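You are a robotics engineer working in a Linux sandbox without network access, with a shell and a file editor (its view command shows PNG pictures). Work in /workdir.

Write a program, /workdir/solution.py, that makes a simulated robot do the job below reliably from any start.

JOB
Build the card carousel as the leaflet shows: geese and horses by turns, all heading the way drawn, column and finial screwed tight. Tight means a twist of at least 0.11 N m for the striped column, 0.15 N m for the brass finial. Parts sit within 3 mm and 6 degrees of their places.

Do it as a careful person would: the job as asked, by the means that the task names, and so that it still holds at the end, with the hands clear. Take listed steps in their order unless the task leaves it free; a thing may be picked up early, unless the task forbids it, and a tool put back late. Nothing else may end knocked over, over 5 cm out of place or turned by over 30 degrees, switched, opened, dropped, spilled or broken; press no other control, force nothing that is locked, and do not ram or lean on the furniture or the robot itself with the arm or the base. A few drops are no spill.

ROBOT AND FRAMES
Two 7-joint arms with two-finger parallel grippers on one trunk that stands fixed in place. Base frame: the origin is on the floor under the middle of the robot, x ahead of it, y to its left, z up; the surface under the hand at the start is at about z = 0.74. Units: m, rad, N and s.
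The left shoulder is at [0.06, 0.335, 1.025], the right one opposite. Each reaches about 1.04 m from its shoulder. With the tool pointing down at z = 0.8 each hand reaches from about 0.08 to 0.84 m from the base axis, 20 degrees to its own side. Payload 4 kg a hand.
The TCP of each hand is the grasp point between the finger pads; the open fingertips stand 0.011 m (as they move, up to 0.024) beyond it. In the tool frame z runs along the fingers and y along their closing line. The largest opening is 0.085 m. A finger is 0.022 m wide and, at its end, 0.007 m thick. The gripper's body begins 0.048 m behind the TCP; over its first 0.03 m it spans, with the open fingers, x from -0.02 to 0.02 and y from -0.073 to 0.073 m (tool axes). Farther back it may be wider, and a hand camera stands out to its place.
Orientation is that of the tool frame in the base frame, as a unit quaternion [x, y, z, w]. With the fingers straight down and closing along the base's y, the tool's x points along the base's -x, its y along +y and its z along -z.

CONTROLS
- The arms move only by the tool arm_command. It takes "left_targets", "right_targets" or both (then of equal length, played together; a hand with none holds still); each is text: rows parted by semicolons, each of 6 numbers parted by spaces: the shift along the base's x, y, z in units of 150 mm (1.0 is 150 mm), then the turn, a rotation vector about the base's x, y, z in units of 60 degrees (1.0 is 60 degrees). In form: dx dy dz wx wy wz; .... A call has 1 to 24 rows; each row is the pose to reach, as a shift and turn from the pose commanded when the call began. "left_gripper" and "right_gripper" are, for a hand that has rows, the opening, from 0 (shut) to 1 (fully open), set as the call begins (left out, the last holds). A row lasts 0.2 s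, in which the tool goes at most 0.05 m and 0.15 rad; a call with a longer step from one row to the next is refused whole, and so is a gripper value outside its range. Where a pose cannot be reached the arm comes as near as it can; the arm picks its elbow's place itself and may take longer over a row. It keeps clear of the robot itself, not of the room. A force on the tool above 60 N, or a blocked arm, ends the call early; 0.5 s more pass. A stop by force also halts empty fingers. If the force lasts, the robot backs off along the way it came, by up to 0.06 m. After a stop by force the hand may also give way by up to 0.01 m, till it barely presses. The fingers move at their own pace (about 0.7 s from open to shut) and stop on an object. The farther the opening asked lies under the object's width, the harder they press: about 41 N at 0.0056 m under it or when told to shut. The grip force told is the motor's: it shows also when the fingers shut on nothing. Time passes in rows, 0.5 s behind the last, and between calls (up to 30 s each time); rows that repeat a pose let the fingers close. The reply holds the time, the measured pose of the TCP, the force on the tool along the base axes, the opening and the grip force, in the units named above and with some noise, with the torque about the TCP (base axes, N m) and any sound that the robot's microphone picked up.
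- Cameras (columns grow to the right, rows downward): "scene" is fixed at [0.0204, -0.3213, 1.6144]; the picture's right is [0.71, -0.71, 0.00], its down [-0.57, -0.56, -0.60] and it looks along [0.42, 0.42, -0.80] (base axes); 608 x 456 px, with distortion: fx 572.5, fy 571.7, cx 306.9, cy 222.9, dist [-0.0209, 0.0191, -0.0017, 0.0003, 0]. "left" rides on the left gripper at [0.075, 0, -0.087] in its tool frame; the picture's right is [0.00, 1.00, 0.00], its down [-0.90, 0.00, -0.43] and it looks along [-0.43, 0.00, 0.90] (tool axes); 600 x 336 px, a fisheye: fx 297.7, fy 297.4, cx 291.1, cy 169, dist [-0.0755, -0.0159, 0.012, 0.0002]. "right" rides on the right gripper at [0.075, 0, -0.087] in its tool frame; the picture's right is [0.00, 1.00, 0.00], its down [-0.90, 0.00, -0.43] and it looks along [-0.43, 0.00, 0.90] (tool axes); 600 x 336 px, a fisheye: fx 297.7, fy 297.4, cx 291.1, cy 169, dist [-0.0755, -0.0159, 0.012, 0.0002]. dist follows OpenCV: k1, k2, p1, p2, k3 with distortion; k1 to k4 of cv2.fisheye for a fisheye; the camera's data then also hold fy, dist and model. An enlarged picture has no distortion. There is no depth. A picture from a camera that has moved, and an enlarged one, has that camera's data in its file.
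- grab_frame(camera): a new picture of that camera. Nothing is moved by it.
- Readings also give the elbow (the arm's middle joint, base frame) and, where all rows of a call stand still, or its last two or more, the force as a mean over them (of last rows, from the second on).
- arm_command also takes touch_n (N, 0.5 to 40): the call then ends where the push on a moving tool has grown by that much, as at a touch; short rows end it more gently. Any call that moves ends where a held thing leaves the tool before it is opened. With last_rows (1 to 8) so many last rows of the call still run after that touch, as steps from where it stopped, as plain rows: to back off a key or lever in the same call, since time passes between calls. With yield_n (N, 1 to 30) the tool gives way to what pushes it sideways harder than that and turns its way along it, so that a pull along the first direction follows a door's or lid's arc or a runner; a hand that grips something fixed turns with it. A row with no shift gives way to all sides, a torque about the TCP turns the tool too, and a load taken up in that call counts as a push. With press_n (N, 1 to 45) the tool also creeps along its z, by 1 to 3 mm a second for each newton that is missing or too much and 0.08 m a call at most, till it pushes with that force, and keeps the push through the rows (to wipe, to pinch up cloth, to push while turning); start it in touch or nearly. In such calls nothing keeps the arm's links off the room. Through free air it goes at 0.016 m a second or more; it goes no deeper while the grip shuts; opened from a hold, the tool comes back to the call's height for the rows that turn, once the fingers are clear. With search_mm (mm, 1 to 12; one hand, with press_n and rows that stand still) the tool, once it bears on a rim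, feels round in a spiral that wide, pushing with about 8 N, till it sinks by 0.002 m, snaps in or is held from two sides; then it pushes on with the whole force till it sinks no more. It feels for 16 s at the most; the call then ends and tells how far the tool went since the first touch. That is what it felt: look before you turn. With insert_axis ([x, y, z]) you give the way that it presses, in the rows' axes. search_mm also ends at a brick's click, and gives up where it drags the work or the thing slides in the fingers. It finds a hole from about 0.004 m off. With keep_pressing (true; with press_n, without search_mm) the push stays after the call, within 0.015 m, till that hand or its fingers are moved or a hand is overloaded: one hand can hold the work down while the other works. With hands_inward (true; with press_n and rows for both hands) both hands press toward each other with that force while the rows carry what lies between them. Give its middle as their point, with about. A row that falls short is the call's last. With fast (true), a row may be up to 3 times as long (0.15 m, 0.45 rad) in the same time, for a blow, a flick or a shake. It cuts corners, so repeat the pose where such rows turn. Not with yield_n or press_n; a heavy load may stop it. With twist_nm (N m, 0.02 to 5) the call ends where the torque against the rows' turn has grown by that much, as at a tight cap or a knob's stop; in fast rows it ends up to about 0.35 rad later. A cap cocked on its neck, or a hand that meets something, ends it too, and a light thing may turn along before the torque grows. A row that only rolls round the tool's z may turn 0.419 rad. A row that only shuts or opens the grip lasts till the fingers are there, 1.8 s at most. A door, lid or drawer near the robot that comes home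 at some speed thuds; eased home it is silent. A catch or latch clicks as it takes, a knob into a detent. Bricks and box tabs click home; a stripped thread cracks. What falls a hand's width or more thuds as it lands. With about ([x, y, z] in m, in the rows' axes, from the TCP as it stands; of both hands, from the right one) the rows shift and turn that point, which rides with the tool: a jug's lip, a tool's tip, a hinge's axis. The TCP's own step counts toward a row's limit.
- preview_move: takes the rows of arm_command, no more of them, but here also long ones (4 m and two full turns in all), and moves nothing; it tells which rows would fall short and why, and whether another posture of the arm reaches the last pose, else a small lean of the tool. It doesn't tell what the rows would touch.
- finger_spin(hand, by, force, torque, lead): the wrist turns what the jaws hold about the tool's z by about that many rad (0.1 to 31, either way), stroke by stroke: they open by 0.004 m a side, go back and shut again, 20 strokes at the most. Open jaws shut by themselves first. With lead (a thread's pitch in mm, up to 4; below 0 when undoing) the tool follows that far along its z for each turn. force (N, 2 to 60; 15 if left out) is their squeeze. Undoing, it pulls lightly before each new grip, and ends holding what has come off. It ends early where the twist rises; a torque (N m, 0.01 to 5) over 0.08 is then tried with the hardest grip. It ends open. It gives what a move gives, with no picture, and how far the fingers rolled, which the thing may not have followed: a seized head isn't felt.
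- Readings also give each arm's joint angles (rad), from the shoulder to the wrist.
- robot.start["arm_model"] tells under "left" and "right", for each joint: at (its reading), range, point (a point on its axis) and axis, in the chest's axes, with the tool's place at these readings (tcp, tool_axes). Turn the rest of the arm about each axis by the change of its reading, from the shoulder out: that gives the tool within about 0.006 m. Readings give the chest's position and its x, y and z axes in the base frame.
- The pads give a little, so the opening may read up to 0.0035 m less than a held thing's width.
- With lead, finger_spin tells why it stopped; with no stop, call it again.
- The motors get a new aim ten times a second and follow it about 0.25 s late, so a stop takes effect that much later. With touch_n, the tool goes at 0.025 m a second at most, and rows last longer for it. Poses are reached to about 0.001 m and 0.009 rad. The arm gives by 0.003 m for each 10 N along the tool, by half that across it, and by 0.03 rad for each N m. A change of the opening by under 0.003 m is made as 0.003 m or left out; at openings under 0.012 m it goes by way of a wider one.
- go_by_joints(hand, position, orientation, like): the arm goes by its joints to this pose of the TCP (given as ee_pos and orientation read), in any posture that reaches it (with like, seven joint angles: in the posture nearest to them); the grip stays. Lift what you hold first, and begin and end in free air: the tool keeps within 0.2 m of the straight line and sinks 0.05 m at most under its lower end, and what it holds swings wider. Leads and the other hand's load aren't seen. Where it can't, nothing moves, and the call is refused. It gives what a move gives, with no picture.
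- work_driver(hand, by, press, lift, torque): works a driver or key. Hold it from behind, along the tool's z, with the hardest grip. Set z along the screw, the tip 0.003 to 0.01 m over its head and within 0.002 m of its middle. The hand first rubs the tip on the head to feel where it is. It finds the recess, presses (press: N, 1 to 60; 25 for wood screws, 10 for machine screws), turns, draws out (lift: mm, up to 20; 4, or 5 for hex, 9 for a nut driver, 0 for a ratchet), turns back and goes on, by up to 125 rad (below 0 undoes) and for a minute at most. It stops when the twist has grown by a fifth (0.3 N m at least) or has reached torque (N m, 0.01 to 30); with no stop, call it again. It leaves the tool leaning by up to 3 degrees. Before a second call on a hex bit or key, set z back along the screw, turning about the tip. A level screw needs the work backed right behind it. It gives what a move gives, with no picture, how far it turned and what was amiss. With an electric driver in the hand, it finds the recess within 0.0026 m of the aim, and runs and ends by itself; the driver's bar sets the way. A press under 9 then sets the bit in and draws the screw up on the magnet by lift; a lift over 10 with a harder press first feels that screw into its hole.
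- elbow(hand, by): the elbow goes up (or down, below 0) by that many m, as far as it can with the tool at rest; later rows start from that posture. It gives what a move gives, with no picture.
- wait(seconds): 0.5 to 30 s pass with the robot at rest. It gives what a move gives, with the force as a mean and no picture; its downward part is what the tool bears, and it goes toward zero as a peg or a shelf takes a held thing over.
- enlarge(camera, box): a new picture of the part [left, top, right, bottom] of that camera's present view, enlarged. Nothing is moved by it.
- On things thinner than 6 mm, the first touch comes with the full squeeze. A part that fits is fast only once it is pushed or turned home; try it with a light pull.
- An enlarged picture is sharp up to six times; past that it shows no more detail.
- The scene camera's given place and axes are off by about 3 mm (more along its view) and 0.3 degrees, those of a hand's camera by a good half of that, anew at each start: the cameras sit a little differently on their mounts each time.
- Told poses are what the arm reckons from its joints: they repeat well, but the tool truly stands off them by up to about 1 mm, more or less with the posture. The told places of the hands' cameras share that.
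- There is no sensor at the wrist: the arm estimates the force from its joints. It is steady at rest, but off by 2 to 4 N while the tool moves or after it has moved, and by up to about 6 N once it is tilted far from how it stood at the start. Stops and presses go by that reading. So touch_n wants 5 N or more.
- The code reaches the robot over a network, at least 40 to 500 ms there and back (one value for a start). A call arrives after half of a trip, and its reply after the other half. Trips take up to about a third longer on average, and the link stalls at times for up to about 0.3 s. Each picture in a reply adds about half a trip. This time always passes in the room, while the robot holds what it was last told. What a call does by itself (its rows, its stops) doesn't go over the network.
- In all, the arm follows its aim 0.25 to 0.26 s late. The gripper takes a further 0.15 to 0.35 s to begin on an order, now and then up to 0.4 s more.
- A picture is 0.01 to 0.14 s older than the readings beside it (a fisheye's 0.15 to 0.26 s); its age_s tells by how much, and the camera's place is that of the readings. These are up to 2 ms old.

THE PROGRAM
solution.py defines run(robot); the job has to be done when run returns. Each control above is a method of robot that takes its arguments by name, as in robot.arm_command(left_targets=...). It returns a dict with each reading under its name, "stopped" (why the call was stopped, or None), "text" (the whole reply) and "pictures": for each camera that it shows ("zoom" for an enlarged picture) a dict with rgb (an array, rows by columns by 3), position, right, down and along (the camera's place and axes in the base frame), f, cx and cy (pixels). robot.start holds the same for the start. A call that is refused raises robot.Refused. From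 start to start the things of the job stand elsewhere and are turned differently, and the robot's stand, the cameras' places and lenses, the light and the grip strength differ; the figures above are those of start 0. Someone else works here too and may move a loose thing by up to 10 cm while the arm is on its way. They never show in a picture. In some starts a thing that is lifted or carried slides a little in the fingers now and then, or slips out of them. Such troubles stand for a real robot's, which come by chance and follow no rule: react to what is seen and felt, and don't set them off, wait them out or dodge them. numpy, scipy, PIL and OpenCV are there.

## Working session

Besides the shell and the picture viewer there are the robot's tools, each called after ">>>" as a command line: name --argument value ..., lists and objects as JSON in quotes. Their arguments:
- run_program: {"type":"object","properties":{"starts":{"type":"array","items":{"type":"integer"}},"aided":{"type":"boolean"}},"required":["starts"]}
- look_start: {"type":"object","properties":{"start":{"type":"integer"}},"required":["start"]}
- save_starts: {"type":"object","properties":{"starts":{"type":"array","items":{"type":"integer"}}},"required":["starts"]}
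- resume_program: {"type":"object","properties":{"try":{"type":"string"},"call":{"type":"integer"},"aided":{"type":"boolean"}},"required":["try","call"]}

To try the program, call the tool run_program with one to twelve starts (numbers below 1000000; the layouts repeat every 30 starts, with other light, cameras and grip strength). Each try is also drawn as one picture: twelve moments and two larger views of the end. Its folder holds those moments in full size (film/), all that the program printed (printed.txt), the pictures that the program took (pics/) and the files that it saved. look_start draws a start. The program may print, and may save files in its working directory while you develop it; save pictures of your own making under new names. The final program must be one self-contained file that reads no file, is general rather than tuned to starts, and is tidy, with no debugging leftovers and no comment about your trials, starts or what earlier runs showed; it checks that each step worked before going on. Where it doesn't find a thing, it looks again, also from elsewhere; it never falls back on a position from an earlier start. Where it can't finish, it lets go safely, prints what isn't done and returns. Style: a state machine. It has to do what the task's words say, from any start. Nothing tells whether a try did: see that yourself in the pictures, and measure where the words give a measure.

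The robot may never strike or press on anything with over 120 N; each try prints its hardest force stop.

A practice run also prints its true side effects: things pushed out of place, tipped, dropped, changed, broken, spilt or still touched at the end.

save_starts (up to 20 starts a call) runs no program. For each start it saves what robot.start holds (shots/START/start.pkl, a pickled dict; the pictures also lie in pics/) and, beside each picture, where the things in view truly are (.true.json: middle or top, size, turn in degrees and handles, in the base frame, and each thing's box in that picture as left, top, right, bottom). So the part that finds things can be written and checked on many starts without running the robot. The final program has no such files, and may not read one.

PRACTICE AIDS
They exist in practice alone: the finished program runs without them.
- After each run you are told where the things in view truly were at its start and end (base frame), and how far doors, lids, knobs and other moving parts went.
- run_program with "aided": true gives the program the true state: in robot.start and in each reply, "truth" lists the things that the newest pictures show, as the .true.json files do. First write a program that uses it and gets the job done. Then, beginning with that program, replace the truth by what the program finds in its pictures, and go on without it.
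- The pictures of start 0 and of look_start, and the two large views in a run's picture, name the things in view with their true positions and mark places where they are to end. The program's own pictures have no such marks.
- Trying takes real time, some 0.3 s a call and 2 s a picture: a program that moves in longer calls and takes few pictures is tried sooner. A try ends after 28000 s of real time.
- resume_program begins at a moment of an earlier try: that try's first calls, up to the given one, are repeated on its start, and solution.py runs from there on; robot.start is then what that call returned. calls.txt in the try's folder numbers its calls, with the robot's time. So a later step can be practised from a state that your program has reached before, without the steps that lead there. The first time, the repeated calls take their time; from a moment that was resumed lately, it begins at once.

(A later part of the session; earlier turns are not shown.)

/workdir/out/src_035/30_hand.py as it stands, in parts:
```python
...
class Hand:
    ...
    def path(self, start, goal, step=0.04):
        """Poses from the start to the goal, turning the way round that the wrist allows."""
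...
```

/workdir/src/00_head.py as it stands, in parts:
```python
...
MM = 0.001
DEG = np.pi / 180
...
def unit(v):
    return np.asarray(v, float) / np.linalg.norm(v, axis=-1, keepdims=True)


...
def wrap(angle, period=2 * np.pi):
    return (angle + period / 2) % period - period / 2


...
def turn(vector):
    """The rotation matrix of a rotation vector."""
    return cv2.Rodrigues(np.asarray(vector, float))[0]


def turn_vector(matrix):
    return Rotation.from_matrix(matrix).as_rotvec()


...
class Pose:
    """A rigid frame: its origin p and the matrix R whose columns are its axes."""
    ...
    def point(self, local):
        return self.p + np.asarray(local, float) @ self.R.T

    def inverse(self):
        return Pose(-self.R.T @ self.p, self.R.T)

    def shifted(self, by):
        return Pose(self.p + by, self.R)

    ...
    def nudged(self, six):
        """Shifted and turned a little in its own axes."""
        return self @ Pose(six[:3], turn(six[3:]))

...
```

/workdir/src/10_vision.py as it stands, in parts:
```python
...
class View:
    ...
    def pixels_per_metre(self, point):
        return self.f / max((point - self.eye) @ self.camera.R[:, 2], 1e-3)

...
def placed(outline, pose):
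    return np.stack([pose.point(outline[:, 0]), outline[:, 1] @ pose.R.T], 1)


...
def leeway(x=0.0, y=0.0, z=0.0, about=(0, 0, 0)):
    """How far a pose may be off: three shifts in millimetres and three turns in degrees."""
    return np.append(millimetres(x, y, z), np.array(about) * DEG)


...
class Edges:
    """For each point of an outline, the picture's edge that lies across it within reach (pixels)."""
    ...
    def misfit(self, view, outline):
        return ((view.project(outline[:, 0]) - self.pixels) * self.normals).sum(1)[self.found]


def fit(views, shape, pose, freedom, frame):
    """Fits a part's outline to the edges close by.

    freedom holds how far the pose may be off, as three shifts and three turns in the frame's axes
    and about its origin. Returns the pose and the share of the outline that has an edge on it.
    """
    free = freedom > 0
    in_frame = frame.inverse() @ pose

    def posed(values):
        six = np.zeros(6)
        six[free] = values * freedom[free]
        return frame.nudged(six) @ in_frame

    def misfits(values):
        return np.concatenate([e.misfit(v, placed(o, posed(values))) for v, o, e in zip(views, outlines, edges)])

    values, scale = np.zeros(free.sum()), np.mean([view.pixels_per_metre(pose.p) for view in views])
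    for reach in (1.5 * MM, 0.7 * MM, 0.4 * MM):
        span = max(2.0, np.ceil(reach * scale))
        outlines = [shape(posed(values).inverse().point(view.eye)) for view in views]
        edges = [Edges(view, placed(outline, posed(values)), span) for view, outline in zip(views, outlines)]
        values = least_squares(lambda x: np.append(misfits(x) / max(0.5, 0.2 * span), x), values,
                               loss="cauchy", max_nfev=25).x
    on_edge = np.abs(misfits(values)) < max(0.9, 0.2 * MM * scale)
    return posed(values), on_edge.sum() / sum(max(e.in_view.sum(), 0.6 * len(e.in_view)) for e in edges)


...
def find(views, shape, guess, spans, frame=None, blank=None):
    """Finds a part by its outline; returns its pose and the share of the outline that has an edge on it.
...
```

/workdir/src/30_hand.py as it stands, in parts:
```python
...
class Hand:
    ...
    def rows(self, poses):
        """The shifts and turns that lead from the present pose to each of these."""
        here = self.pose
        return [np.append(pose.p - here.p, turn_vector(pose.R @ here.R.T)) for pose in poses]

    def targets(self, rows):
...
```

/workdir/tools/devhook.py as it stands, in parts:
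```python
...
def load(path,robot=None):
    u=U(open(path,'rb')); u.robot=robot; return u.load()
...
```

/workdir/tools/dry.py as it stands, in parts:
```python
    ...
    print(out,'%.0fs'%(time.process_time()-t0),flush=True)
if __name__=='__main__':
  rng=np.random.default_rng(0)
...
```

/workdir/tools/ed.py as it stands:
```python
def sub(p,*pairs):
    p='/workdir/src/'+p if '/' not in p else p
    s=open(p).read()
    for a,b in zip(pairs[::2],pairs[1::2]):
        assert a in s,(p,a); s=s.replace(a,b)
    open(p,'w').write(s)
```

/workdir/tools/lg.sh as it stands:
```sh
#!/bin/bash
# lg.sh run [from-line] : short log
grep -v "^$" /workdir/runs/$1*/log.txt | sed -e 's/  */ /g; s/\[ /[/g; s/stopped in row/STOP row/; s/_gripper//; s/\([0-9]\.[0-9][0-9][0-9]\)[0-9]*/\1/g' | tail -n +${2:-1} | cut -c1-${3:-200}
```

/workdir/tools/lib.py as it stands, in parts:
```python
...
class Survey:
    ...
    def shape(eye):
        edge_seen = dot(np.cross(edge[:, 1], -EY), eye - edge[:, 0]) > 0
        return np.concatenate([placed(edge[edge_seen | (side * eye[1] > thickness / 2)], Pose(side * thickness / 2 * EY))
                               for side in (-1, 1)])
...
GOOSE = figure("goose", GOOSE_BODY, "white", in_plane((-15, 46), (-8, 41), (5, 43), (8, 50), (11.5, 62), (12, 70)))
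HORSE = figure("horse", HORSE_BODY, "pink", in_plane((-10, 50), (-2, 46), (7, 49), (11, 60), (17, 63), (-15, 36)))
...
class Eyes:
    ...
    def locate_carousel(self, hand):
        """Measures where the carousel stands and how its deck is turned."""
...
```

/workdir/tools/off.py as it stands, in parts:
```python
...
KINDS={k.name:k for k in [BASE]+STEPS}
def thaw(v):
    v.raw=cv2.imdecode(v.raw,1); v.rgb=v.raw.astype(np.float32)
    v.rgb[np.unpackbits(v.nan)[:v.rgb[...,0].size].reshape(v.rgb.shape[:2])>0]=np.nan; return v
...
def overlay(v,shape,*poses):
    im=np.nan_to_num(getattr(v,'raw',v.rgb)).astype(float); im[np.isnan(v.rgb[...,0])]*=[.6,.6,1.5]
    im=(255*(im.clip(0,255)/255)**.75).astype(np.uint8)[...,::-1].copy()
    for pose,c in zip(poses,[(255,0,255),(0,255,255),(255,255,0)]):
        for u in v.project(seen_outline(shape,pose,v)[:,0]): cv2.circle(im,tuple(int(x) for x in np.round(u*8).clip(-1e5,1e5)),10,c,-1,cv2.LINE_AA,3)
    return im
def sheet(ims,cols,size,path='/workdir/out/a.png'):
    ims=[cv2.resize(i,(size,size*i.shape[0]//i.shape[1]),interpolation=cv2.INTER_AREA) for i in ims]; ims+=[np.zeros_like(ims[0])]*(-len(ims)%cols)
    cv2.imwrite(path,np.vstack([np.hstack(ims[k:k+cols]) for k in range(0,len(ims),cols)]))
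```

```bash
cd /workdir && tools/lg.sh 037_start48 1 190 | grep -v "preview <" | grep -v "glance foot" | awk '/== FIND horse 6/{f=1} f' | head -90
```

```text
[508 1262s] == FIND horse 6 t=1009 previews 419
[508 1262s] truth [('dec', 786, 0), ('goo', 824, 0), ('goo', 824, 0), ('goo', 824, 0)]
[513 1272s] f094_horse_examine sup 0.47 p [486. -82.8 750.4] loc [-0.3 0.9 0. ] rot [0. 0. 11.] TRUE d[0. -0. -0.] tilt 0 yaw -90.0 (est lean 0.0 yaw -89)
[513 1273s] f095_horse_fit_freely sup 0.51 p [486.1 -82.6 750.1] loc [-0.2 0.1 -0.3] rot [0.1 0.3 -0.3] TRUE d[-0. -0. 0.] tilt 0 yaw -90.0 (est lean 0.3 yaw -89)
[513 1273s] == PICK horse 6 t=1021 previews 423
[514 1280s] plan 1.81 w3 o17 left z [0.01, -0.57, -0.82] x [-0.01, 0.82, -0.57]
[517 1284s] l {'left': 0.2} p [485.9 -78. 903.6] F [-0.8 0.5 0.4] Tz 0.12 w 16.8 g 0 
[518 1285s] f096_horse_last_look sup 0.67 p [485.9 -82.8 750.4] loc [-0. -0. 0.] rot [0. 0. -1.4] TRUE d[0. -0. -0.] tilt 0 yaw -90.0 (est lean 0.0 yaw -90)
[520 1288s] l {'touch_n': 10} p [486. -79. 852.8] F [1.2 0.3 0.8] Tz 0.15 w 16.8 g 0 
[521 1292s] l {'left': 0.0} p [486. -78.9 852.9] F [1.3 0.3 1. ] Tz 0.16 w 2.8 g 31 
[522 1297s] == MOUNT horse 6 t=1043 previews 431
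[525 1304s] f097_horse_locate_carousel sup 0.57 p [431.9 72.5 773. ] loc [-0.2 1.7 0. ] rot [0. 0. -1.6] 
[529 1311s] f098_horse_measure_mouth sup 0.75 p [389.5 102.5 783. ] loc [1.7 -0. 0. ] rot [0. 0. -0.] 
[529 1311s] f099_horse_measure_foot sup 1.00 p [391.3 104.4 808.1] loc [-1.1 0. 0. ] rot [0. 0. 0.] TRUE d[-0. -2. 0.] tilt 0 yaw -127.0 (est lean 1.5 yaw -127)
[531 1314s] l {'touch_n': 9} p [390.9 104.9 893.2] F [1.1 1.2 2.1] Tz 0.11 w 2.8 g 30 
[533 1317s] l {'touch_n': 9} p [391.6 105. 888.6] F [1.3 1. 2. ] Tz 0.19 w 2.8 g 31 
[535 1323s] l {'touch_n': 6} p [391.6 104.9 875.7] F [0.8 2.7 1.7] Tz 0.20 w 2.8 g 31 
[536 1326s] l {'left': 0.2} p [391.5 104.8 875.8] F [0.7 2.1 1.1] Tz 0.18 w 16.8 g 0 
[537 1330s] == CHECK horse 6 t=1063 previews 435
[539 1334s] f100_horse_locate_carousel sup 0.50 p [431. 72.9 773. ] loc [0.7 1.6 0. ] rot [0. 0. 1.] 
[542 1344s] f101_horse_inspect sup 0.47 p [389.7 102.3 773.5] loc [0.2 0.8 -0. ] rot [-0.3 0. 5.6] TRUE d[0. -0. -0.] tilt 0 yaw -127.0 (est lean 0.0 yaw -114)
[542 1345s] f102_horse_fit_freely sup 0.20 p [390.7 101.4 769.9] loc [0.1 1.1 -3.6] rot [0.8 0.2 6.3] TRUE d[-0. 1. 2.] tilt 0 yaw -127.0 (est lean 0.0 yaw -63)
[542 1345s] == FIND horse 7 t=1074 previews 443
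[542 1345s] truth [('dec', 786, 0), ('goo', 824, 0), ('goo', 824, 4), ('goo', 824, 0), ('hor', 824, 0)]
[548 1357s] f103_horse_examine sup 0.70 p [406.1 -158.4 750.4] loc [-1.6 0.7 0. ] rot [-0. -0. -170.] TRUE d[-0. 0. -0.] tilt 0 yaw -90.0 (est lean 0.0 yaw -90)
[548 1358s] f104_horse_fit_freely sup 0.70 p [405.9 -158.1 750.4] loc [-0.3 -0.2 -0. ] rot [-0.2 0.3 -0.1] TRUE d[-0. 0. -0.] tilt 0 yaw -90.0 (est lean 0.4 yaw -90)
[548 1358s] == PICK horse 7 t=1090 previews 448
[548 1362s] plan 0.49 w3 o17 right z [-0.0, -0.57, -0.82] x [0.0, 0.82, -0.57]
[550 1364s] r {'right': 0.2} p [406.3 -154.8 903.4] F [0.7 -0.3 -2.1] Tz -0.03 w 17.2 g 0 
[551 1365s] f105_horse_last_look sup 0.60 p [405.9 -158.4 750.4] loc [0. -0.2 0. ] rot [0. 0. -0.1] TRUE d[0. 0. -0.] tilt 0 yaw -90.0 (est lean 0.0 yaw -90)
[553 1367s] r {'touch_n': 10} p [406.3 -153.8 852.8] F [2.9 -1.8 -2.7] Tz -0.23 w 17.2 g 0 
[554 1371s] r {'right': 0.0} p [406.4 -153.8 852.8] F [3.3 -2. -2.7] Tz -0.23 w 2.8 g 31 
[555 1376s] == MOUNT horse 7 t=1104 previews 453
[559 1387s] f106_horse_locate_carousel sup 0.28 p [431.7 72.5 773. ] loc [0.5 -0.7 0. ] rot [0. 0. 0.1] 
[563 1395s] f107_horse_measure_mouth sup 0.44 p [479.9 94.9 783.9] loc [0.9 0.7 0. ] rot [0. 0. -0.] 
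[563 1395s] f108_horse_measure_foot sup 0.77 p [487.8 75. 809.8] loc [-12. 1. -0.] rot [-0. 0. 0.] TRUE d[-3. 12. -0.] tilt 5 yaw 114.0 (est lean 5.2 yaw -246)
[565 1398s] r {'touch_n': 9} p [478.3 100.8 895.3] F [0.8 0. 2.2] Tz 0.14 w 2.8 g 31 
[567 1400s] r {'touch_n': 9} p [479.7 101.3 888.7] F [0.8 -0.6 2.7] Tz 0.06 w 2.8 g 30 
[569 1406s] r {'touch_n': 6} p [480.2 101.6 883.4] F [0.6 -0.7 4.5] Tz 0.02 w 2.8 g 31 STOP row 8 (right hand): the force on the tool changed by as much as was asked; the 
[570 1412s] r {'touch_n': 8} p [480.1 101.6 883.3] F [-0.2 0. 4.6] Tz -0.03 w 2.8 g 30 STOP row 6 (right hand): the force on the tool changed by as much as was asked; the 
[571 1418s] == MOUNT horse 7 t=1129 previews 457
[571 1418s] == RELAY horse 7 t=1129 previews 457
[577 1430s] r {'touch_n': 9} p [405.7 -165.3 868. ] F [1.9 -1.9 -1.6] Tz -0.21 w 2.8 g 30 
[579 1432s] r {'touch_n': 9} p [405.6 -164.9 863. ] F [1.8 -1.3 -1.3] Tz -0.21 w 2.8 g 30 
[581 1437s] r {'touch_n': 6} p [405.8 -164.4 862.4] F [1.4 -0.6 -0.1] Tz -0.22 w 2.8 g 31 STOP row 5 (right hand): the force on the tool changed by as much as was asked; the 
[582 1442s] r {'touch_n': 8} p [406.3 -164.1 862.4] F [1.8 -0.3 0.4] Tz -0.26 w 2.8 g 31 STOP row 5 (right hand): the force on the tool changed by as much as was asked; the 
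[583 1446s] r {'right': 0.2} p [406.1 -165.1 862.4] F [2. -1.1 -0.6] Tz -0.26 w 16.8 g 0 
[584 1449s] == FIND horse 7 t=1148 previews 459
[584 1449s] truth [('dec', 786, 0), ('goo', 824, 0), ('goo', 824, 4), ('goo', 824, 0), ('hor', 824, 0)]
[588 1457s] f109_horse_examine sup 0.20 p [416. -157. 750.4] loc [-1.4 10.1 0. ] rot [0. 0. -42.9] TRUE d[45. -11. -40.] tilt 90 yaw -90.0 (est lean 0.0 yaw -133)
[588 1458s] f110_horse_fit_freely sup 0.22 p [411.1 -158.9 746.4] loc [4.7 -2.3 -4. ] rot [-7.2 -8.1 -4.6] TRUE d[40. -10. -35.] tilt 90 yaw -90.0 (est lean 10.8 yaw -138)
[588 1458s] !! TROUBLE the horse is not in sight
[588 1458s] == RECOVER horse 7 t=1156 previews 463
[589 1461s] == SURVEY horse 7 t=1161 previews 463
[592 1465s] l {'left': 1.0} p [368.6 201.7 1032. ] F [0.3 1.3 0.6] Tz -0.03 w 85.3 g 0 
[602 1476s] r {'right': 1.0} p [369.4 -137.6 1032.1] F [1.7 -1. 0.2] Tz 0.06 w 85.3 g 0 
[609 1482s] TRUTH [([0.461, -0.168, 0.761], -90.0, 90), ([0.39, 0.103, 0.824], -127.0, 0), ([0.406, -0.233, 0.801], -90.0, 0)]
[609 1484s] mat [377. 75. 749.] 0 leaflet [603. 75. 740.] 0 base [435. 73. 783.]; horse [481. -157. 801.]; horse [407. -233. 801.]; canopy [483. 337. 773.]; finial [361. -41. 762.]; flag [29
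[609 1484s] == FIND horse 7 t=1192 previews 481
[609 1484s] truth [('dec', 786, 0), ('goo', 824, 0), ('goo', 824, 4), ('goo', 824, 0), ('hor', 824, 0)]
[614 1494s] f111_horse_examine sup 0.24 p [472.7 -157.8 750.4] loc [3.6 -7.6 0. ] rot [-0. -0. -113.8] TRUE d[-12. -10. -40.] tilt 90 yaw -90.0 (est lean 0.0 yaw -224)
[614 1495s] f112_horse_fit_freely sup 0.28 p [463.8 -150.7 746. ] loc [11.3 1. -4.4] rot [3. -8.7 -1.7] TRUE d[-10. -14. -35.] tilt 90 yaw -90.0 (est lean 9.2 yaw -225)
[618 1503s] f113_horse_examine sup 0.24 p [426. -159.3 750.4] loc [8.5 10.1 0. ] rot [0. 0. 24.2] TRUE d[35. -9. -40.] tilt 90 yaw -90.0 (est lean 0.0 yaw -36)
[618 1504s] f114_horse_fit_freely sup 0.17 p [426.7 -164.1 745.9] loc [3.3 -3.5 -4.5] rot [-7.9 0.4 -5.5] TRUE d[30. -9. -35.] tilt 90 yaw -90.0 (est lean 7.9 yaw -41)
[623 1517s] f115_horse_examine sup 0.34 p [417.8 -5.5 750.4] loc [6.2 -3.8 0. ] rot [-0. -0. -114.8] TRUE d[-28. 109. 23.] tilt 0 yaw -127.0 (est lean 0.0 yaw -35)
[623 1518s] f116_horse_fit_freely sup 0.25 p [424.2 -1. 754.2] loc [2.6 7.4 3.8] rot [3.9 7.6 4.6] TRUE d[-38. 110. 20.] tilt 0 yaw -127.0 (est lean 8.5 yaw -30)
[628 1528s] f117_horse_examine sup 0.23 p [448.2 -162.3 750.4] loc [1.2 2.7 0. ] rot [0. 0. 104.8] TRUE d[13. -6. -40.] tilt 90 yaw -90.0 (est lean 0.0 yaw -255)
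[628 1529s] f118_horse_fit_freely sup 0.24 p [447.7 -169.2 745.7] loc [-6.6 2.3 -4.7] rot [4.4 5.7 7.4] TRUE d[11. -5. -35.] tilt 90 yaw -90.0 (est lean 7.2 yaw -248)
[628 1529s] !! TROUBLE the horse is not in sight
[628 1529s] == RECOVER horse 7 t=1240 previews 501
```

```bash
cd /workdir && ls runs/037_start48 | head -0; ls runs/037_start4*/f*.pkl | sed 's/.*f[0-9]*_//' | sort | uniq -c; cat tools/ed.py; du -sh runs; df -h /workdir | tail -1; nproc; free -m
```

```text
     11 column_examine.pkl
      3 column_inspect.pkl
      8 column_last_look.pkl
      6 column_locate_carousel.pkl
      7 column_measure_load.pkl
      3 column_measure_mouth.pkl
      3 deck_examine.pkl
      3 deck_inspect.pkl
      3 deck_last_look.pkl
      6 deck_locate_carousel.pkl
      3 deck_measure_load.pkl
      3 deck_measure_mouth.pkl
     24 goose_examine.pkl
     10 goose_inspect.pkl
     24 goose_last_look.pkl
     26 goose_locate_carousel.pkl
     11 goose_measure_foot.pkl
     11 goose_measure_mouth.pkl
      7 horse_examine.pkl
      1 horse_inspect.pkl
      2 horse_last_look.pkl
      3 horse_locate_carousel.pkl
      2 horse_measure_foot.pkl
      2 horse_measure_mouth.pkl
     42 washer_calibrate.pkl
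      4 washer_examine.pkl
      3 washer_inspect.pkl
      3 washer_last_look.pkl
      6 washer_locate_carousel.pkl
      3 washer_measure_load.pkl
      3 washer_measure_mouth.pkl
def sub(p,*pairs):
    p='/workdir/src/'+p if '/' not in p else p
    s=open(p).read()
    for a,b in zip(pairs[::2],pairs[1::2]):
        assert a in s,(p,a); s=s.replace(a,b)
    open(p,'w').write(s)
3.8G	runs
/dev/vda        252G  5.3G   76G   7% /
2
               total        used        free      shared  buff/cache   available
Mem:            3984         319        3521          13         379        3665
Swap:              0           0           0
```

```bash
cd /workdir && cat > /tmp/t.py <<'E'
import sys; sys.path.insert(0,'/workdir/tools')
from off import *
for f in sorted(glob.glob('runs/037_start48/f*locate_carousel.pkl')):
    v,g,p=pickle.load(open(f,'rb'))[:3]
    print(f[-36:], '%.1e'%np.abs(g.R@g.R.T-np.eye(3)).max())
E
python3 /tmp/t.py
```

```text
rt48/f016_washer_locate_carousel.pkl 0.0e+00
rt48/f019_washer_locate_carousel.pkl 0.0e+00
tart48/f025_deck_locate_carousel.pkl 0.0e+00
tart48/f028_deck_locate_carousel.pkl 1.1e-16
rt48/f041_column_locate_carousel.pkl 7.8e-16
rt48/f045_column_locate_carousel.pkl 1.1e-14
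art48/f051_goose_locate_carousel.pkl 1.4e-13
art48/f054_goose_locate_carousel.pkl 1.9e-12
art48/f057_goose_locate_carousel.pkl 2.5e-11
art48/f058_goose_locate_carousel.pkl 3.2e-10
art48/f064_goose_locate_carousel.pkl 4.2e-09
art48/f067_goose_locate_carousel.pkl 5.4e-08
art48/f088_goose_locate_carousel.pkl 7.2e-07
art48/f091_goose_locate_carousel.pkl 9.5e-06
art48/f097_horse_locate_carousel.pkl 1.2e-04
art48/f100_horse_locate_carousel.pkl 1.6e-03
art48/f106_horse_locate_carousel.pkl 2.1e-02
```

```bash
cd /workdir
cat > /tmp/e.py <<'E'
import sys; sys.path.insert(0,'/workdir/tools')
from ed import sub
sub('00_head.py','''        return Pose(-self.R.T @ self.p, self.R.T)
''','''        back = np.linalg.inv(self.R)
        return Pose(-back @ self.p, back)
''')
sub('30_hand.py','''        """The shifts and turns that lead from the present pose to each of these."""
        here = self.pose
        return [np.append(pose.p - here.p, turn_vector(pose.R @ here.R.T)) for pose in poses]
''','''        """The shifts and turns that lead from the present pose through these, also beyond half a turn."""
        here, turned, rows = self.pose, np.zeros(3), []
        for pose in poses:
            short = turn_vector(pose.R @ here.R.T)
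            turned = min(short, short - 2 * np.pi * unit(short + 1e-12), key=lambda v: np.linalg.norm(v - turned))
            rows.append(np.append(pose.p - here.p, turned))
        return rows
''')
sub('10_vision.py','''    and about its origin. Returns the pose and the share of the outline that has an edge on it.
    """
    free = freedom > 0
    in_frame = frame.inverse() @ pose

    def posed(values):
        six = np.zeros(6)
        six[free] = values * freedom[free]
        return frame.nudged(six) @ in_frame

    def misfits(values):
        return np.concatenate([e.misfit(v, placed(o, posed(values))) for v, o, e in zip(views, outlines, edges)])

    values, scale = np.zeros(free.sum()), np.mean([view.pixels_per_metre(pose.p) for view in views])
    for reach in (1.5 * MM, 0.7 * MM, 0.4 * MM):
        span = max(2.0, np.ceil(reach * scale))
        outlines = [shape(posed(values).inverse().point(view.eye)) for view in views]
        edges = [Edges(view, placed(outline, posed(values)), span) for view, outline in zip(views, outlines)]
''','''    and about its origin. Several views may each be a little off, as the arm's told poses are.
    Returns the pose and the share of the outline that has an edge on it.
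    """
    free = np.flatnonzero(freedom)
    in_frame, slack = frame.inverse() @ pose, 0.5 * MM * (len(views) > 1)

    def posed(values):
        six = np.zeros(6)
        six[free] = values[:len(free)] * freedom[free]
        return frame.nudged(six) @ in_frame

    def as_seen(values):
        pose, slips = posed(values), slack * values[len(free):].reshape(-1, 2)
        return [pose.shifted(view.camera.R[:, :2] @ slip) for view, slip in zip(views, slips)]

    def misfits(values):
        return np.concatenate([e.misfit(v, placed(o, p)) for v, o, e, p in zip(views, outlines, edges, as_seen(values))])

    values, scale = np.zeros(len(free) + 2 * len(views)), np.mean([view.pixels_per_metre(pose.p) for view in views])
    for reach in (1.5 * MM, 0.7 * MM, 0.4 * MM):
        span, poses = max(2.0, np.ceil(reach * scale)), as_seen(values)
        outlines = [shape(pose.inverse().point(view.eye)) for view, pose in zip(views, poses)]
        edges = [Edges(view, placed(outline, pose), span) for view, outline, pose in zip(views, outlines, poses)]
''')
E
python3 /tmp/e.py && bash tools/build.sh && cat > tools/refit.py <<'E'
# refit.py PATTERN... : run find again on saved two-view cases, against the truth
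from off import *
def case(f):
    views,g,p,spans,frame,T=pickle.load(open(f,'rb')); views=[thaw(v) for v in views]; kind=KINDS[f.split('/')[-1].split('_')[1]]
    fix=lambda q: q and Pose(q.p,Rotation.from_matrix(q.R).as_matrix())
    return kind,views,fix(g),p,spans,fix(frame),T
def truth(T,kind,pose):
    m=pose.point(kind.middle); T=[t for t in T or [] if t['name'].split()[-1]==kind.name]
    if not T: return ''
    t=min(T,key=lambda t:np.linalg.norm(np.array(t['centre'])-m)); return 'd%s tilt %d dyaw %.0f'%(((np.array(t['centre'])-m)*1000).round(1),t['tilt'],wrap(t['yaw']-pose.yaw/DEG,360))
if __name__=='__main__':
  for pat in sys.argv[1:]:
    for f in sorted(glob.glob(pat)):
        kind,views,g,p,spans,frame,T=case(f); t0=time.time()
        q,s=find(views,kind.shape,g,spans,frame)
        r,s2=find(views,kind.shape,q,leeway(4,4,5,(8,8,6 if kind.period else 0)),q@Pose(kind.middle))
        other={'goose':HORSE,'horse':GOOSE}.get(kind.name); s3=fit(views,other.shape,q,leeway(1,1,1,(1,1,1)),q@Pose(kind.middle))[1] if other else 0
        print(f[14:-4].replace('/',' '),'%.2f lean %.1f'%(s,q.lean/DEG),truth(T,kind,q),'| free %.2f lean %.1f'%(s2,r.lean/DEG),((r.point(kind.middle)-q.point(kind.middle))*1000).round(1),'other %.2f'%s3 if other else '')
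E
cd tools && python3 refit.py 'runs/037_start4*/f*_inspect.pkl' 'runs/037_start4*/f*_examine.pkl' | sed 's/  */ /g; s/\[ /[/g' | cut -c1-130
```

```text
43 f021_washer_inspect 0.88 lean 0.0 d[0.2 0.2 0. ] tilt 0 dyaw -90 | free 0.89 lean 0.1 [0. -0.2 -0.3] 
43 f030_deck_inspect 0.97 lean 0.0 d[-0.3 -0.3 0. ] tilt 0 dyaw 150 | free 0.98 lean 0.2 [-0.1 -0.5 -0.6] 
43 f041_column_inspect 0.70 lean 0.0 d[0.7 1.2 0. ] tilt 0 dyaw -91 | free 0.70 lean 0.2 [-0.4 1.1 -1.3] 
43 f050_goose_inspect 0.80 lean 0.4 d[-8. 4.3 -0.2] tilt 0 dyaw 0 | free 0.33 lean 11.0 [-3.7 -0.1 5.2] other 0.13
43 f078_goose_inspect 0.10 lean 2.6 d[-25.2 69.4 -5.2] tilt 45 dyaw -47 | free 0.15 lean 11.1 [5.6 2.6 -4.8] other 0.10
45 f026_washer_inspect 0.88 lean 0.0 d[-0. -0.1 0. ] tilt 0 dyaw -88 | free 0.88 lean 0.0 [-0. 0. -0.6] 
45 f035_deck_inspect 0.98 lean 0.0 d[-0.9 -1.2 0. ] tilt 0 dyaw -90 | free 0.98 lean 0.1 [-0.2 -1. -0.9] 
45 f053_column_inspect 0.80 lean 0.0 d[-0.3 -0.5 0. ] tilt 0 dyaw 106 | free 0.83 lean 0.0 [0.3 0.1 -0.6] 
45 f062_goose_inspect 0.74 lean 3.7 d[3.3 -4.5 -0.1] tilt 4 dyaw 0 | free 0.56 lean 3.8 [3.3 -4.1 3. ] other 0.16
45 f066_goose_inspect 0.72 lean 4.0 d[4.2 -4.1 -0.1] tilt 4 dyaw 0 | free 0.41 lean 2.4 [1.4 -5.4 2.8] other 0.21
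45 f070_goose_inspect 0.74 lean 0.0 d[2.4 -0.6 -0.2] tilt 0 dyaw 0 | free 0.75 lean 0.1 [1.5 -0.9 1.6] other 0.38
45 f097_goose_inspect 0.83 lean 0.0 d[1.8 -3.8 -0. ] tilt 0 dyaw 0 | free 0.84 lean 0.1 [1. -2.2 2.8] other 0.43
48 f020_washer_inspect 0.90 lean 0.0 d[0.1 0.4 0. ] tilt 0 dyaw -90 | free 0.88 lean 0.1 [0.1 -0.1 -0.6] 
48 f029_deck_inspect 0.80 lean 0.0 d[0.1 -0. 0. ] tilt 0 dyaw -31 | free 0.98 lean 0.1 [0.5 -0.5 -1.3] 
48 f046_column_inspect 0.69 lean 0.0 d[1.3 1. -0. ] tilt 0 dyaw 172 | free 0.77 lean 0.2 [0.8 0.6 -2. ] 
48 f055_goose_inspect 0.76 lean 4.2 d[0.8 0.8 0.1] tilt 4 dyaw -0 | free 0.80 lean 4.2 [0.8 0.8 1.6] other 0.33
48 f059_goose_inspect 0.74 lean 0.1 d[0.7 0.5 -0.2] tilt 0 dyaw 0 | free 0.80 lean 0.2 [0.6 0.6 1.1] other 0.40
48 f068_goose_inspect 0.81 lean 0.1 d[0.4 -2.9 -0.2] tilt 0 dyaw -0 | free 0.82 lean 0.1 [-0.1 -0.8 1.1] other 0.41
48 f092_goose_inspect 0.77 lean 0.0 d[-4. 3.1 -0.2] tilt 0 dyaw -0 | free 0.79 lean 0.1 [-2.1 1. 1.7] other 0.32
48 f101_horse_inspect 0.79 lean 0.2 d[-0.5 -0.1 -0.3] tilt 0 dyaw -0 | free 0.79 lean 0.2 [0.1 -0.3 0.2] other 0.69
43 f013_washer_examine 1.00 lean 0.0 d[-0.3 0.1 0. ] tilt 0 dyaw -90 | free 1.00 lean 0.3 [-0.1 -0.1 -0.2] 
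43 f014_washer_examine 0.63 lean 0.0 d[-10.5 -2.4 8. ] tilt 0 dyaw -90 | free 0.34 lean 12.3 [1.3 3.6 -7.4] 
43 f023_deck_examine 0.99 lean 0.0 d[0.9 0.1 0. ] tilt 0 dyaw 150 | free 0.99 lean 0.2 [0.5 -0.1 -0.5] 
43 f032_column_examine 0.72 lean 0.0 d[2.3 -1.5 -0.5] tilt 0 dyaw -90 | free 0.74 lean 0.2 [2.2 -0.7 -2.3] 
43 f033_column_examine 0.24 lean 90.0 d[3.5 -0.3 61. ] tilt 0 dyaw -162 | free 0.25 lean 90.8 [-0.1 -0.4 -3.7] 
43 f043_goose_examine 0.73 lean 0.0 d[-1.8 0.4 -0.2] tilt 0 dyaw 0 | free 0.80 lean 0.3 [-0.5 -0.9 1.5] other 0.42
43 f052_goose_examine 0.77 lean 0.0 d[-3.8 -2.2 -0.2] tilt 0 dyaw 0 | free 0.83 lean 0.3 [-2.3 -1.3 2.5] other 0.38
43 f055_goose_examine 0.82 lean 0.0 d[-2.8 -0.8 -0.2] tilt 0 dyaw 0 | free 0.84 lean 0.2 [-1.5 -1.1 2. ] other 0.38
43 f058_goose_examine 0.83 lean 0.0 d[-2.3 1.6 -0.2] tilt 0 dyaw 0 | free 0.84 lean 0.2 [-0.9 0.3 1.9] other 0.46
43 f061_goose_examine 0.82 lean 0.0 d[-3.7 1.8 -0.2] tilt 0 dyaw 0 | free 0.84 lean 0.2 [-1.8 0.6 2.2] other 0.38
43 f064_goose_examine 0.79 lean 0.0 d[-1.4 -0.3 -0.2] tilt 0 dyaw 0 | free 0.83 lean 0.3 [-0.2 -0.9 2. ] other 0.43
43 f067_goose_examine 0.81 lean 0.0 d[-2.5 -0.6 -0.2] tilt 0 dyaw -0 | free 0.84 lean 0.2 [-1. -1.4 2.1] other 0.45
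43 f080_goose_examine 0.64 lean 0.0 d[80.2 -0.5 -0.2] tilt 0 dyaw -0 | free 0.67 lean 0.2 [-0. 0. 0.5] other 0.74
45 f019_washer_examine 1.00 lean 0.0 d[0.4 -0.1 0. ] tilt 0 dyaw -88 | free 1.00 lean 0.1 [0.7 -0.1 -0.6] 
45 f028_deck_examine 0.99 lean 0.0 d[0. -0.9 0. ] tilt 0 dyaw -90 | free 0.99 lean 0.2 [0.9 0.1 -0.7] 
45 f037_column_examine 0.76 lean 90.1 d[-0.4 -1.8 1.4] tilt 90 dyaw 90 | free 0.76 lean 90.1 [0. -0. 0.] 
45 f038_column_examine 0.78 lean 90.0 d[-0.5 -1.9 1.4] tilt 90 dyaw 90 | free 0.76 lean 90.1 [-0.1 -0.2 -0. ] 
45 f039_column_examine 0.21 lean 0.0 d[-6.1 2.7 -59.5] tilt 90 dyaw 92 | free 0.28 lean 4.3 [-3.5 -0.9 1.8] 
45 f044_column_examine 0.84 lean 0.0 d[1.1 -0.5 -0.5] tilt 0 dyaw 106 | free 0.86 lean 0.1 [0.3 -1.1 -1. ] 
45 f055_goose_examine 0.67 lean 0.0 d[-1.3 -1. -0.2] tilt 0 dyaw 0 | free 0.80 lean 0.2 [0.5 -0.8 5.6] other 0.57
45 f072_goose_examine 0.80 lean 0.0 d[-1.2 0.7 -0.2] tilt 0 dyaw 1 | free 0.86 lean 0.1 [-0.5 0.2 3.1] other 0.58
45 f075_goose_examine 0.79 lean 0.0 d[-0.2 -0.5 -0.2] tilt 0 dyaw 0 | free 0.86 lean 0.2 [-0.7 -0.3 3.5] other 0.63
45 f078_goose_examine 0.80 lean 0.0 d[-0.2 -0.2 -0.2] tilt 0 dyaw 0 | free 0.86 lean 0.1 [0.2 -0.3 3.8] other 0.60
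45 f081_goose_examine 0.78 lean 0.0 d[-0.3 -0.4 -0.2] tilt 0 dyaw 1 | free 0.86 lean 0.2 [-0.5 -0. 3.6] other 0.61
45 f084_goose_examine 0.49 lean 0.0 d[-1.4 0.8 -0.2] tilt 2 dyaw -0 | free 0.89 lean 1.8 [-1. 1.1 3.6] other 0.59
45 f087_goose_examine 0.42 lean 0.0 d[-0.4 -0.5 -0.2] tilt 2 dyaw 1 | free 0.83 lean 2.3 [-2.5 -1.8 3.8] other 0.59
45 f090_goose_examine 0.40 lean 0.0 d[1.1 1.1 3.8] tilt 6 dyaw 4 | free 0.85 lean 5.8 [-0.6 -0.3 7.5] other 0.37
48 f013_washer_examine 1.00 lean 0.0 d[-0.4 0.2 0. ] tilt 0 dyaw -90 | free 1.00 lean 0.1 [0.5 -0. -0.5] 
48 f022_deck_examine 1.00 lean 0.0 d[0.6 0.2 0. ] tilt 0 dyaw -30 | free 1.00 lean 0.0 [0.5 0.3 -0.7] 
48 f031_column_examine 0.77 lean 95.5 d[0.2 1.7 0.6] tilt 95 dyaw 54 | free 0.77 lean 95.5 [0. 0. -0.] 
48 f032_column_examine 0.45 lean 90.0 d[-0.3 0.4 -2.7] tilt 95 dyaw 55 | free 0.77 lean 95.5 [-0.5 -1.2 -3.3] 
48 f033_column_examine 0.19 lean 0.0 d[-0.7 -9.4 -52.5] tilt 95 dyaw 54 | free 0.23 lean 9.4 [-4.6 -1.1 -2. ] 
48 f037_column_examine 0.75 lean 0.0 d[-0.4 -1.1 -0.5] tilt 0 dyaw 172 | free 0.76 lean 0.2 [-0.2 -0.1 -0.4] 
48 f038_column_examine 0.24 lean 90.0 d[2.2 -2.7 47.1] tilt 0 dyaw -109 | free 0.29 lean 93.6 [3.2 0.5 5.4] 
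48 f048_goose_examine 0.83 lean 0.0 d[-1.7 -0. -0.2] tilt 0 dyaw 0 | free 0.85 lean 0.2 [-0.5 -0.5 1.7] other 0.47
48 f061_goose_examine 0.57 lean 0.0 d[1.2 -0.5 -0.2] tilt 0 dyaw -0 | free 0.82 lean 0.3 [1. -0.2 2. ] other 0.48
48 f070_goose_examine 0.77 lean 0.0 d[0.3 1.6 -0.2] tilt 0 dyaw 0 | free 0.82 lean 0.1 [0. 0. 3.8] other 0.61
48 f073_goose_examine 0.73 lean 0.0 d[-1.5 0.8 -0.2] tilt 1 dyaw -0 | free 0.80 lean 0.4 [-0.8 0.1 3.8] other 0.60
48 f076_goose_examine 0.82 lean 0.0 d[-4.2 1.7 -0.2] tilt 0 dyaw 0 | free 0.85 lean 0.2 [-3.1 0.6 1.8] other 0.35
48 f079_goose_examine 0.38 lean 0.0 d[0.3 1.5 -0.2] tilt 2 dyaw 1 | free 0.85 lean 1.6 [2.2 -0.6 1.8] other 0.64
48 f082_goose_examine 0.63 lean 0.0 d[0.4 0.8 -0.2] tilt 0 dyaw -0 | free 0.72 lean 0.5 [1.7 -0.8 4.8] other 0.55
48 f085_goose_examine 0.76 lean 0.0 d[0.2 0.9 -0.2] tilt 0 dyaw 0 | free 0.80 lean 0.1 [0.6 -0.3 3.7] other 0.62
48 f094_horse_examine 0.80 lean 0.0 d[-0.1 0.1 -0.2] tilt 0 dyaw 0 | free 0.79 lean 0.1 [-0.2 0.1 1.7] other 0.72
48 f103_horse_examine 0.74 lean 0.0 d[-0.5 0.6 -0.2] tilt 0 dyaw 0 | free 0.76 lean 0.5 [0.7 -0.6 1.5] other 0.70
48 f109_horse_examine 0.22 lean 0.0 d[45. -10.9 -40.2] tilt 90 dyaw 43 | free 0.21 lean 11.0 [4.6 -1. -4.9] other 0.22
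48 f111_horse_examine 0.27 lean 0.0 d[-11.6 -10.3 -40.2] tilt 90 dyaw 134 | free 0.29 lean 4.6 [-2.1 4.1 -4.1] other 0.27
48 f113_horse_examine 0.22 lean 0.0 d[34.9 -8.6 -40.2] tilt 90 dyaw -54 | free 0.24 lean 6.0 [6.2 1.5 -3.8] other 0.22
48 f115_horse_examine 0.31 lean 0.0 d[-28. 108.7 22.8] tilt 0 dyaw -92 | free 0.29 lean 11.0 [2. 3.4 -9.2] other 0.35
48 f117_horse_examine 0.25 lean 0.0 d[12.9 -5.9 -40.2] tilt 90 dyaw 165 | free 0.23 lean 5.7 [2.7 -2.4 0.5] other 0.26
```

```bash
cd /workdir && for r in 43 45 48; do tools/lg.sh 037_start$r 1 190 | grep -E "goose_(examine|inspect|fit_freely)" | head -8 | cut -c1-170; done; cat > /tmp/t.py <<'E'
import sys; sys.path.insert(0,'/workdir/tools')
from refit import *
ims=[]
for f in ['runs/037_start43/f050_goose_inspect.pkl','runs/037_start43/f052_goose_examine.pkl','runs/037_start45/f072_goose_examine.pkl']:
    kind,views,g,p,spans,frame,T=case(f)
    for v in views:
        q,s=find([v],kind.shape,p,leeway(4,4,0,(0,0,0)))
        print(f[-24:],s,truth(T,kind,q),(v.eye-q.p)*1000)
        ims.append(overlay(v,kind.shape,q))
sheet(ims,3,520)
E
python3 /tmp/t.py
```

```text
[197 460s] f043_goose_examine sup 0.71 p [441.1 -274.6 750.4] loc [-2.7 -3.3 0. ] rot [-0. -0. -160.4] TRUE d[-0. 1. -0.] tilt 0 yaw -90.0 (est lean 0.0 yaw -90)
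[197 461s] f044_goose_fit_freely sup 0.74 p [441.1 -274.9 750.4] loc [0.2 -0.1 0. ] rot [-0.1 -0.2 0. ] TRUE d[-0. 1. -0.] tilt 0 yaw -90.0 (est lean 0.2 yaw -90)
[222 515s] f050_goose_inspect sup 0.64 p [428.2 -156.1 773.4] loc [-0. -0. 0.] rot [-0.3 0. -0.7] TRUE d[1. 1. -0.] tilt 0 yaw -46.0 (est lean 0.3 yaw -47)
[222 517s] f051_goose_fit_freely sup 0.67 p [428.3 -156. 773.1] loc [0.1 0.1 -0.3] rot [0.1 -0.1 -0.1] TRUE d[1. 1. 0.] tilt 0 yaw -46.0 (est lean 0.2 yaw -47)
[226 524s] f052_goose_examine sup 0.68 p [520.5 -350.1 750.4] loc [-2.9 -2.5 0. ] rot [0. 0. -0.5] TRUE d[0. 0. -0.] tilt 0 yaw -90.0 (est lean 0.0 yaw -90)
[226 525s] f053_goose_fit_freely sup 0.71 p [520.6 -350.4 750.3] loc [0.3 0. -0.1] rot [0.1 -0.3 0.2] TRUE d[0. 0. -0.] tilt 0 yaw -90.0 (est lean 0.3 yaw -90)
[256 580s] f055_goose_examine sup 0.74 p [520.4 -349.9 750.4] loc [-0.2 0.3 0. ] rot [0. 0. -0.3] TRUE d[1. 1. -0.] tilt 0 yaw -90.0 (est lean 0.0 yaw -90)
[256 581s] f056_goose_fit_freely sup 0.75 p [520.4 -350.1 750.3] loc [0.2 -0. -0.1] rot [0. -0.2 0.1] TRUE d[1. 1. -0.] tilt 0 yaw -90.0 (est lean 0.2 yaw -90)
[245 560s] f055_goose_examine sup 0.45 p [485.6 -179.5 750.4] loc [0.5 0.6 0. ] rot [0. 0. 1.4] TRUE d[-2. -0. -0.] tilt 0 yaw -88.0 (est lean 0.0 yaw -89)
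[245 561s] f056_goose_fit_freely sup 0.53 p [485.4 -179.6 751. ] loc [0. -0.1 0.6] rot [0. -0.1 1. ] TRUE d[-1. -1. -1.] tilt 0 yaw -88.0 (est lean 0.2 yaw -88)
[270 615s] f062_goose_inspect sup 0.69 p [475.9 12.9 773.4] loc [-0.1 1.4 0. ] rot [3.8 0. -0.3] TRUE d[-1. -0. -0.] tilt 4 yaw -44.0 (est lean 3.8 yaw -44)
[270 616s] f063_goose_fit_freely sup 0.67 p [475.7 12.7 773.8] loc [-0.1 -0.2 0.4] rot [-0.2 0.1 0. ] TRUE d[-0. -0. -0.] tilt 4 yaw -44.0 (est lean 3.7 yaw -44)
[285 652s] f066_goose_inspect sup 0.68 p [475.8 12.4 773.4] loc [-0.6 0.6 0. ] rot [3.9 0. -1. ] TRUE d[-0. 0. -0.] tilt 4 yaw -44.0 (est lean 3.9 yaw -44)
[285 653s] f067_goose_fit_freely sup 0.68 p [475.7 12.4 773.4] loc [-0.1 -0.1 0. ] rot [-0. 0.1 0. ] TRUE d[-0. 0. -0.] tilt 4 yaw -44.0 (est lean 3.9 yaw -44)
[299 690s] f070_goose_inspect sup 0.48 p [475.2 12.2 773.4] loc [-0.2 -1.2 0. ] rot [0.3 -0. -0.7] TRUE d[-0. -0. -0.] tilt 0 yaw -44.0 (est lean 0.4 yaw -45)
[299 691s] f071_goose_fit_freely sup 0.54 p [475.5 12.2 773.3] loc [0.2 0.2 -0.1] rot [0.3 -0.3 0.2] TRUE d[0. 0. -0.] tilt 0 yaw -44.0 (est lean 1.4 yaw -45)
[213 507s] f048_goose_examine sup 0.76 p [405.9 -83.1 750.4] loc [-4.2 0.4 0. ] rot [-0. -0. -170.3] TRUE d[0. 1. -0.] tilt 0 yaw -90.0 (est lean 0.0 yaw -90)
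[213 508s] f049_goose_fit_freely sup 0.81 p [406. -83.2 750.8] loc [0.1 0.1 0.4] rot [-0.1 -0.1 -0.2] TRUE d[-0. 1. -1.] tilt 0 yaw -90.0 (est lean 0.1 yaw -91)
[239 554s] f055_goose_inspect sup 0.72 p [385.8 49.7 773.4] loc [1.1 -0.2 0. ] rot [4.2 -0. 1.1] TRUE d[-1. -1. -0.] tilt 4 yaw -63.0 (est lean 4.2 yaw -63)
[239 555s] f056_goose_fit_freely sup 0.74 p [385.9 49.6 773.5] loc [0.1 0. 0.1] rot [0.1 -0.1 -0.1] TRUE d[-0. -1. -0.] tilt 4 yaw -63.0 (est lean 4.3 yaw -63)
[255 588s] f059_goose_inspect sup 0.64 p [385.2 50.2 773.4] loc [-0.2 -0.9 0. ] rot [-0.3 -0. 0.8] TRUE d[-0. -1. -0.] tilt 0 yaw -63.0 (est lean 0.3 yaw -63)
[255 589s] f060_goose_fit_freely sup 0.74 p [385.6 50.1 773. ] loc [0.2 0.3 -0.4] rot [0.2 -0.2 0. ] TRUE d[-1. -1. 0.] tilt 0 yaw -63.0 (est lean 0.2 yaw -63)
[259 636s] f061_goose_examine sup 0.54 p [485.9 -156.6 750.4] loc [-0.2 -1.1 0. ] rot [0. 0. 10.3] TRUE d[0. -0. -0.] tilt 0 yaw -90.0 (est lean 0.0 yaw -90)
[259 637s] f062_goose_fit_freely sup 0.67 p [485.9 -156.9 752.7] loc [0.3 -0. 2.3] rot [0.1 -0.3 0.1] TRUE d[0. -0. -3.] tilt 0 yaw -90.0 (est lean 0.3 yaw -90)
3/f050_goose_inspect.pkl 0.7680412371134021 d[ 0.6  0.8 -0.2] tilt 0 dyaw 1 [ -35.9 -136.1  202.9]
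3/f050_goose_inspect.pkl 0.7083333333333334 d[ 0.1  0.9 -0.2] tilt 0 dyaw 1 [126.5   0.4 275.4]
3/f052_goose_examine.pkl 0.7668393782383419 d[ 0.5  0.  -0.2] tilt 0 dyaw 0 [124.9  66.2 203.3]
3/f052_goose_examine.pkl 0.7277486910994765 d[ 0.1  0.3 -0.2] tilt 0 dyaw 0 [124.6 -72.6 204.9]
5/f072_goose_examine.pkl 0.7823834196891192 d[-1.3  0.7 -0.2] tilt 0 dyaw 1 [-117.6   72.2  203.4]
5/f072_goose_examine.pkl 0.7924528301886793 d[-0.5  0.8 -0.2] tilt 0 dyaw 1 [104.    0.5 228.7]
```

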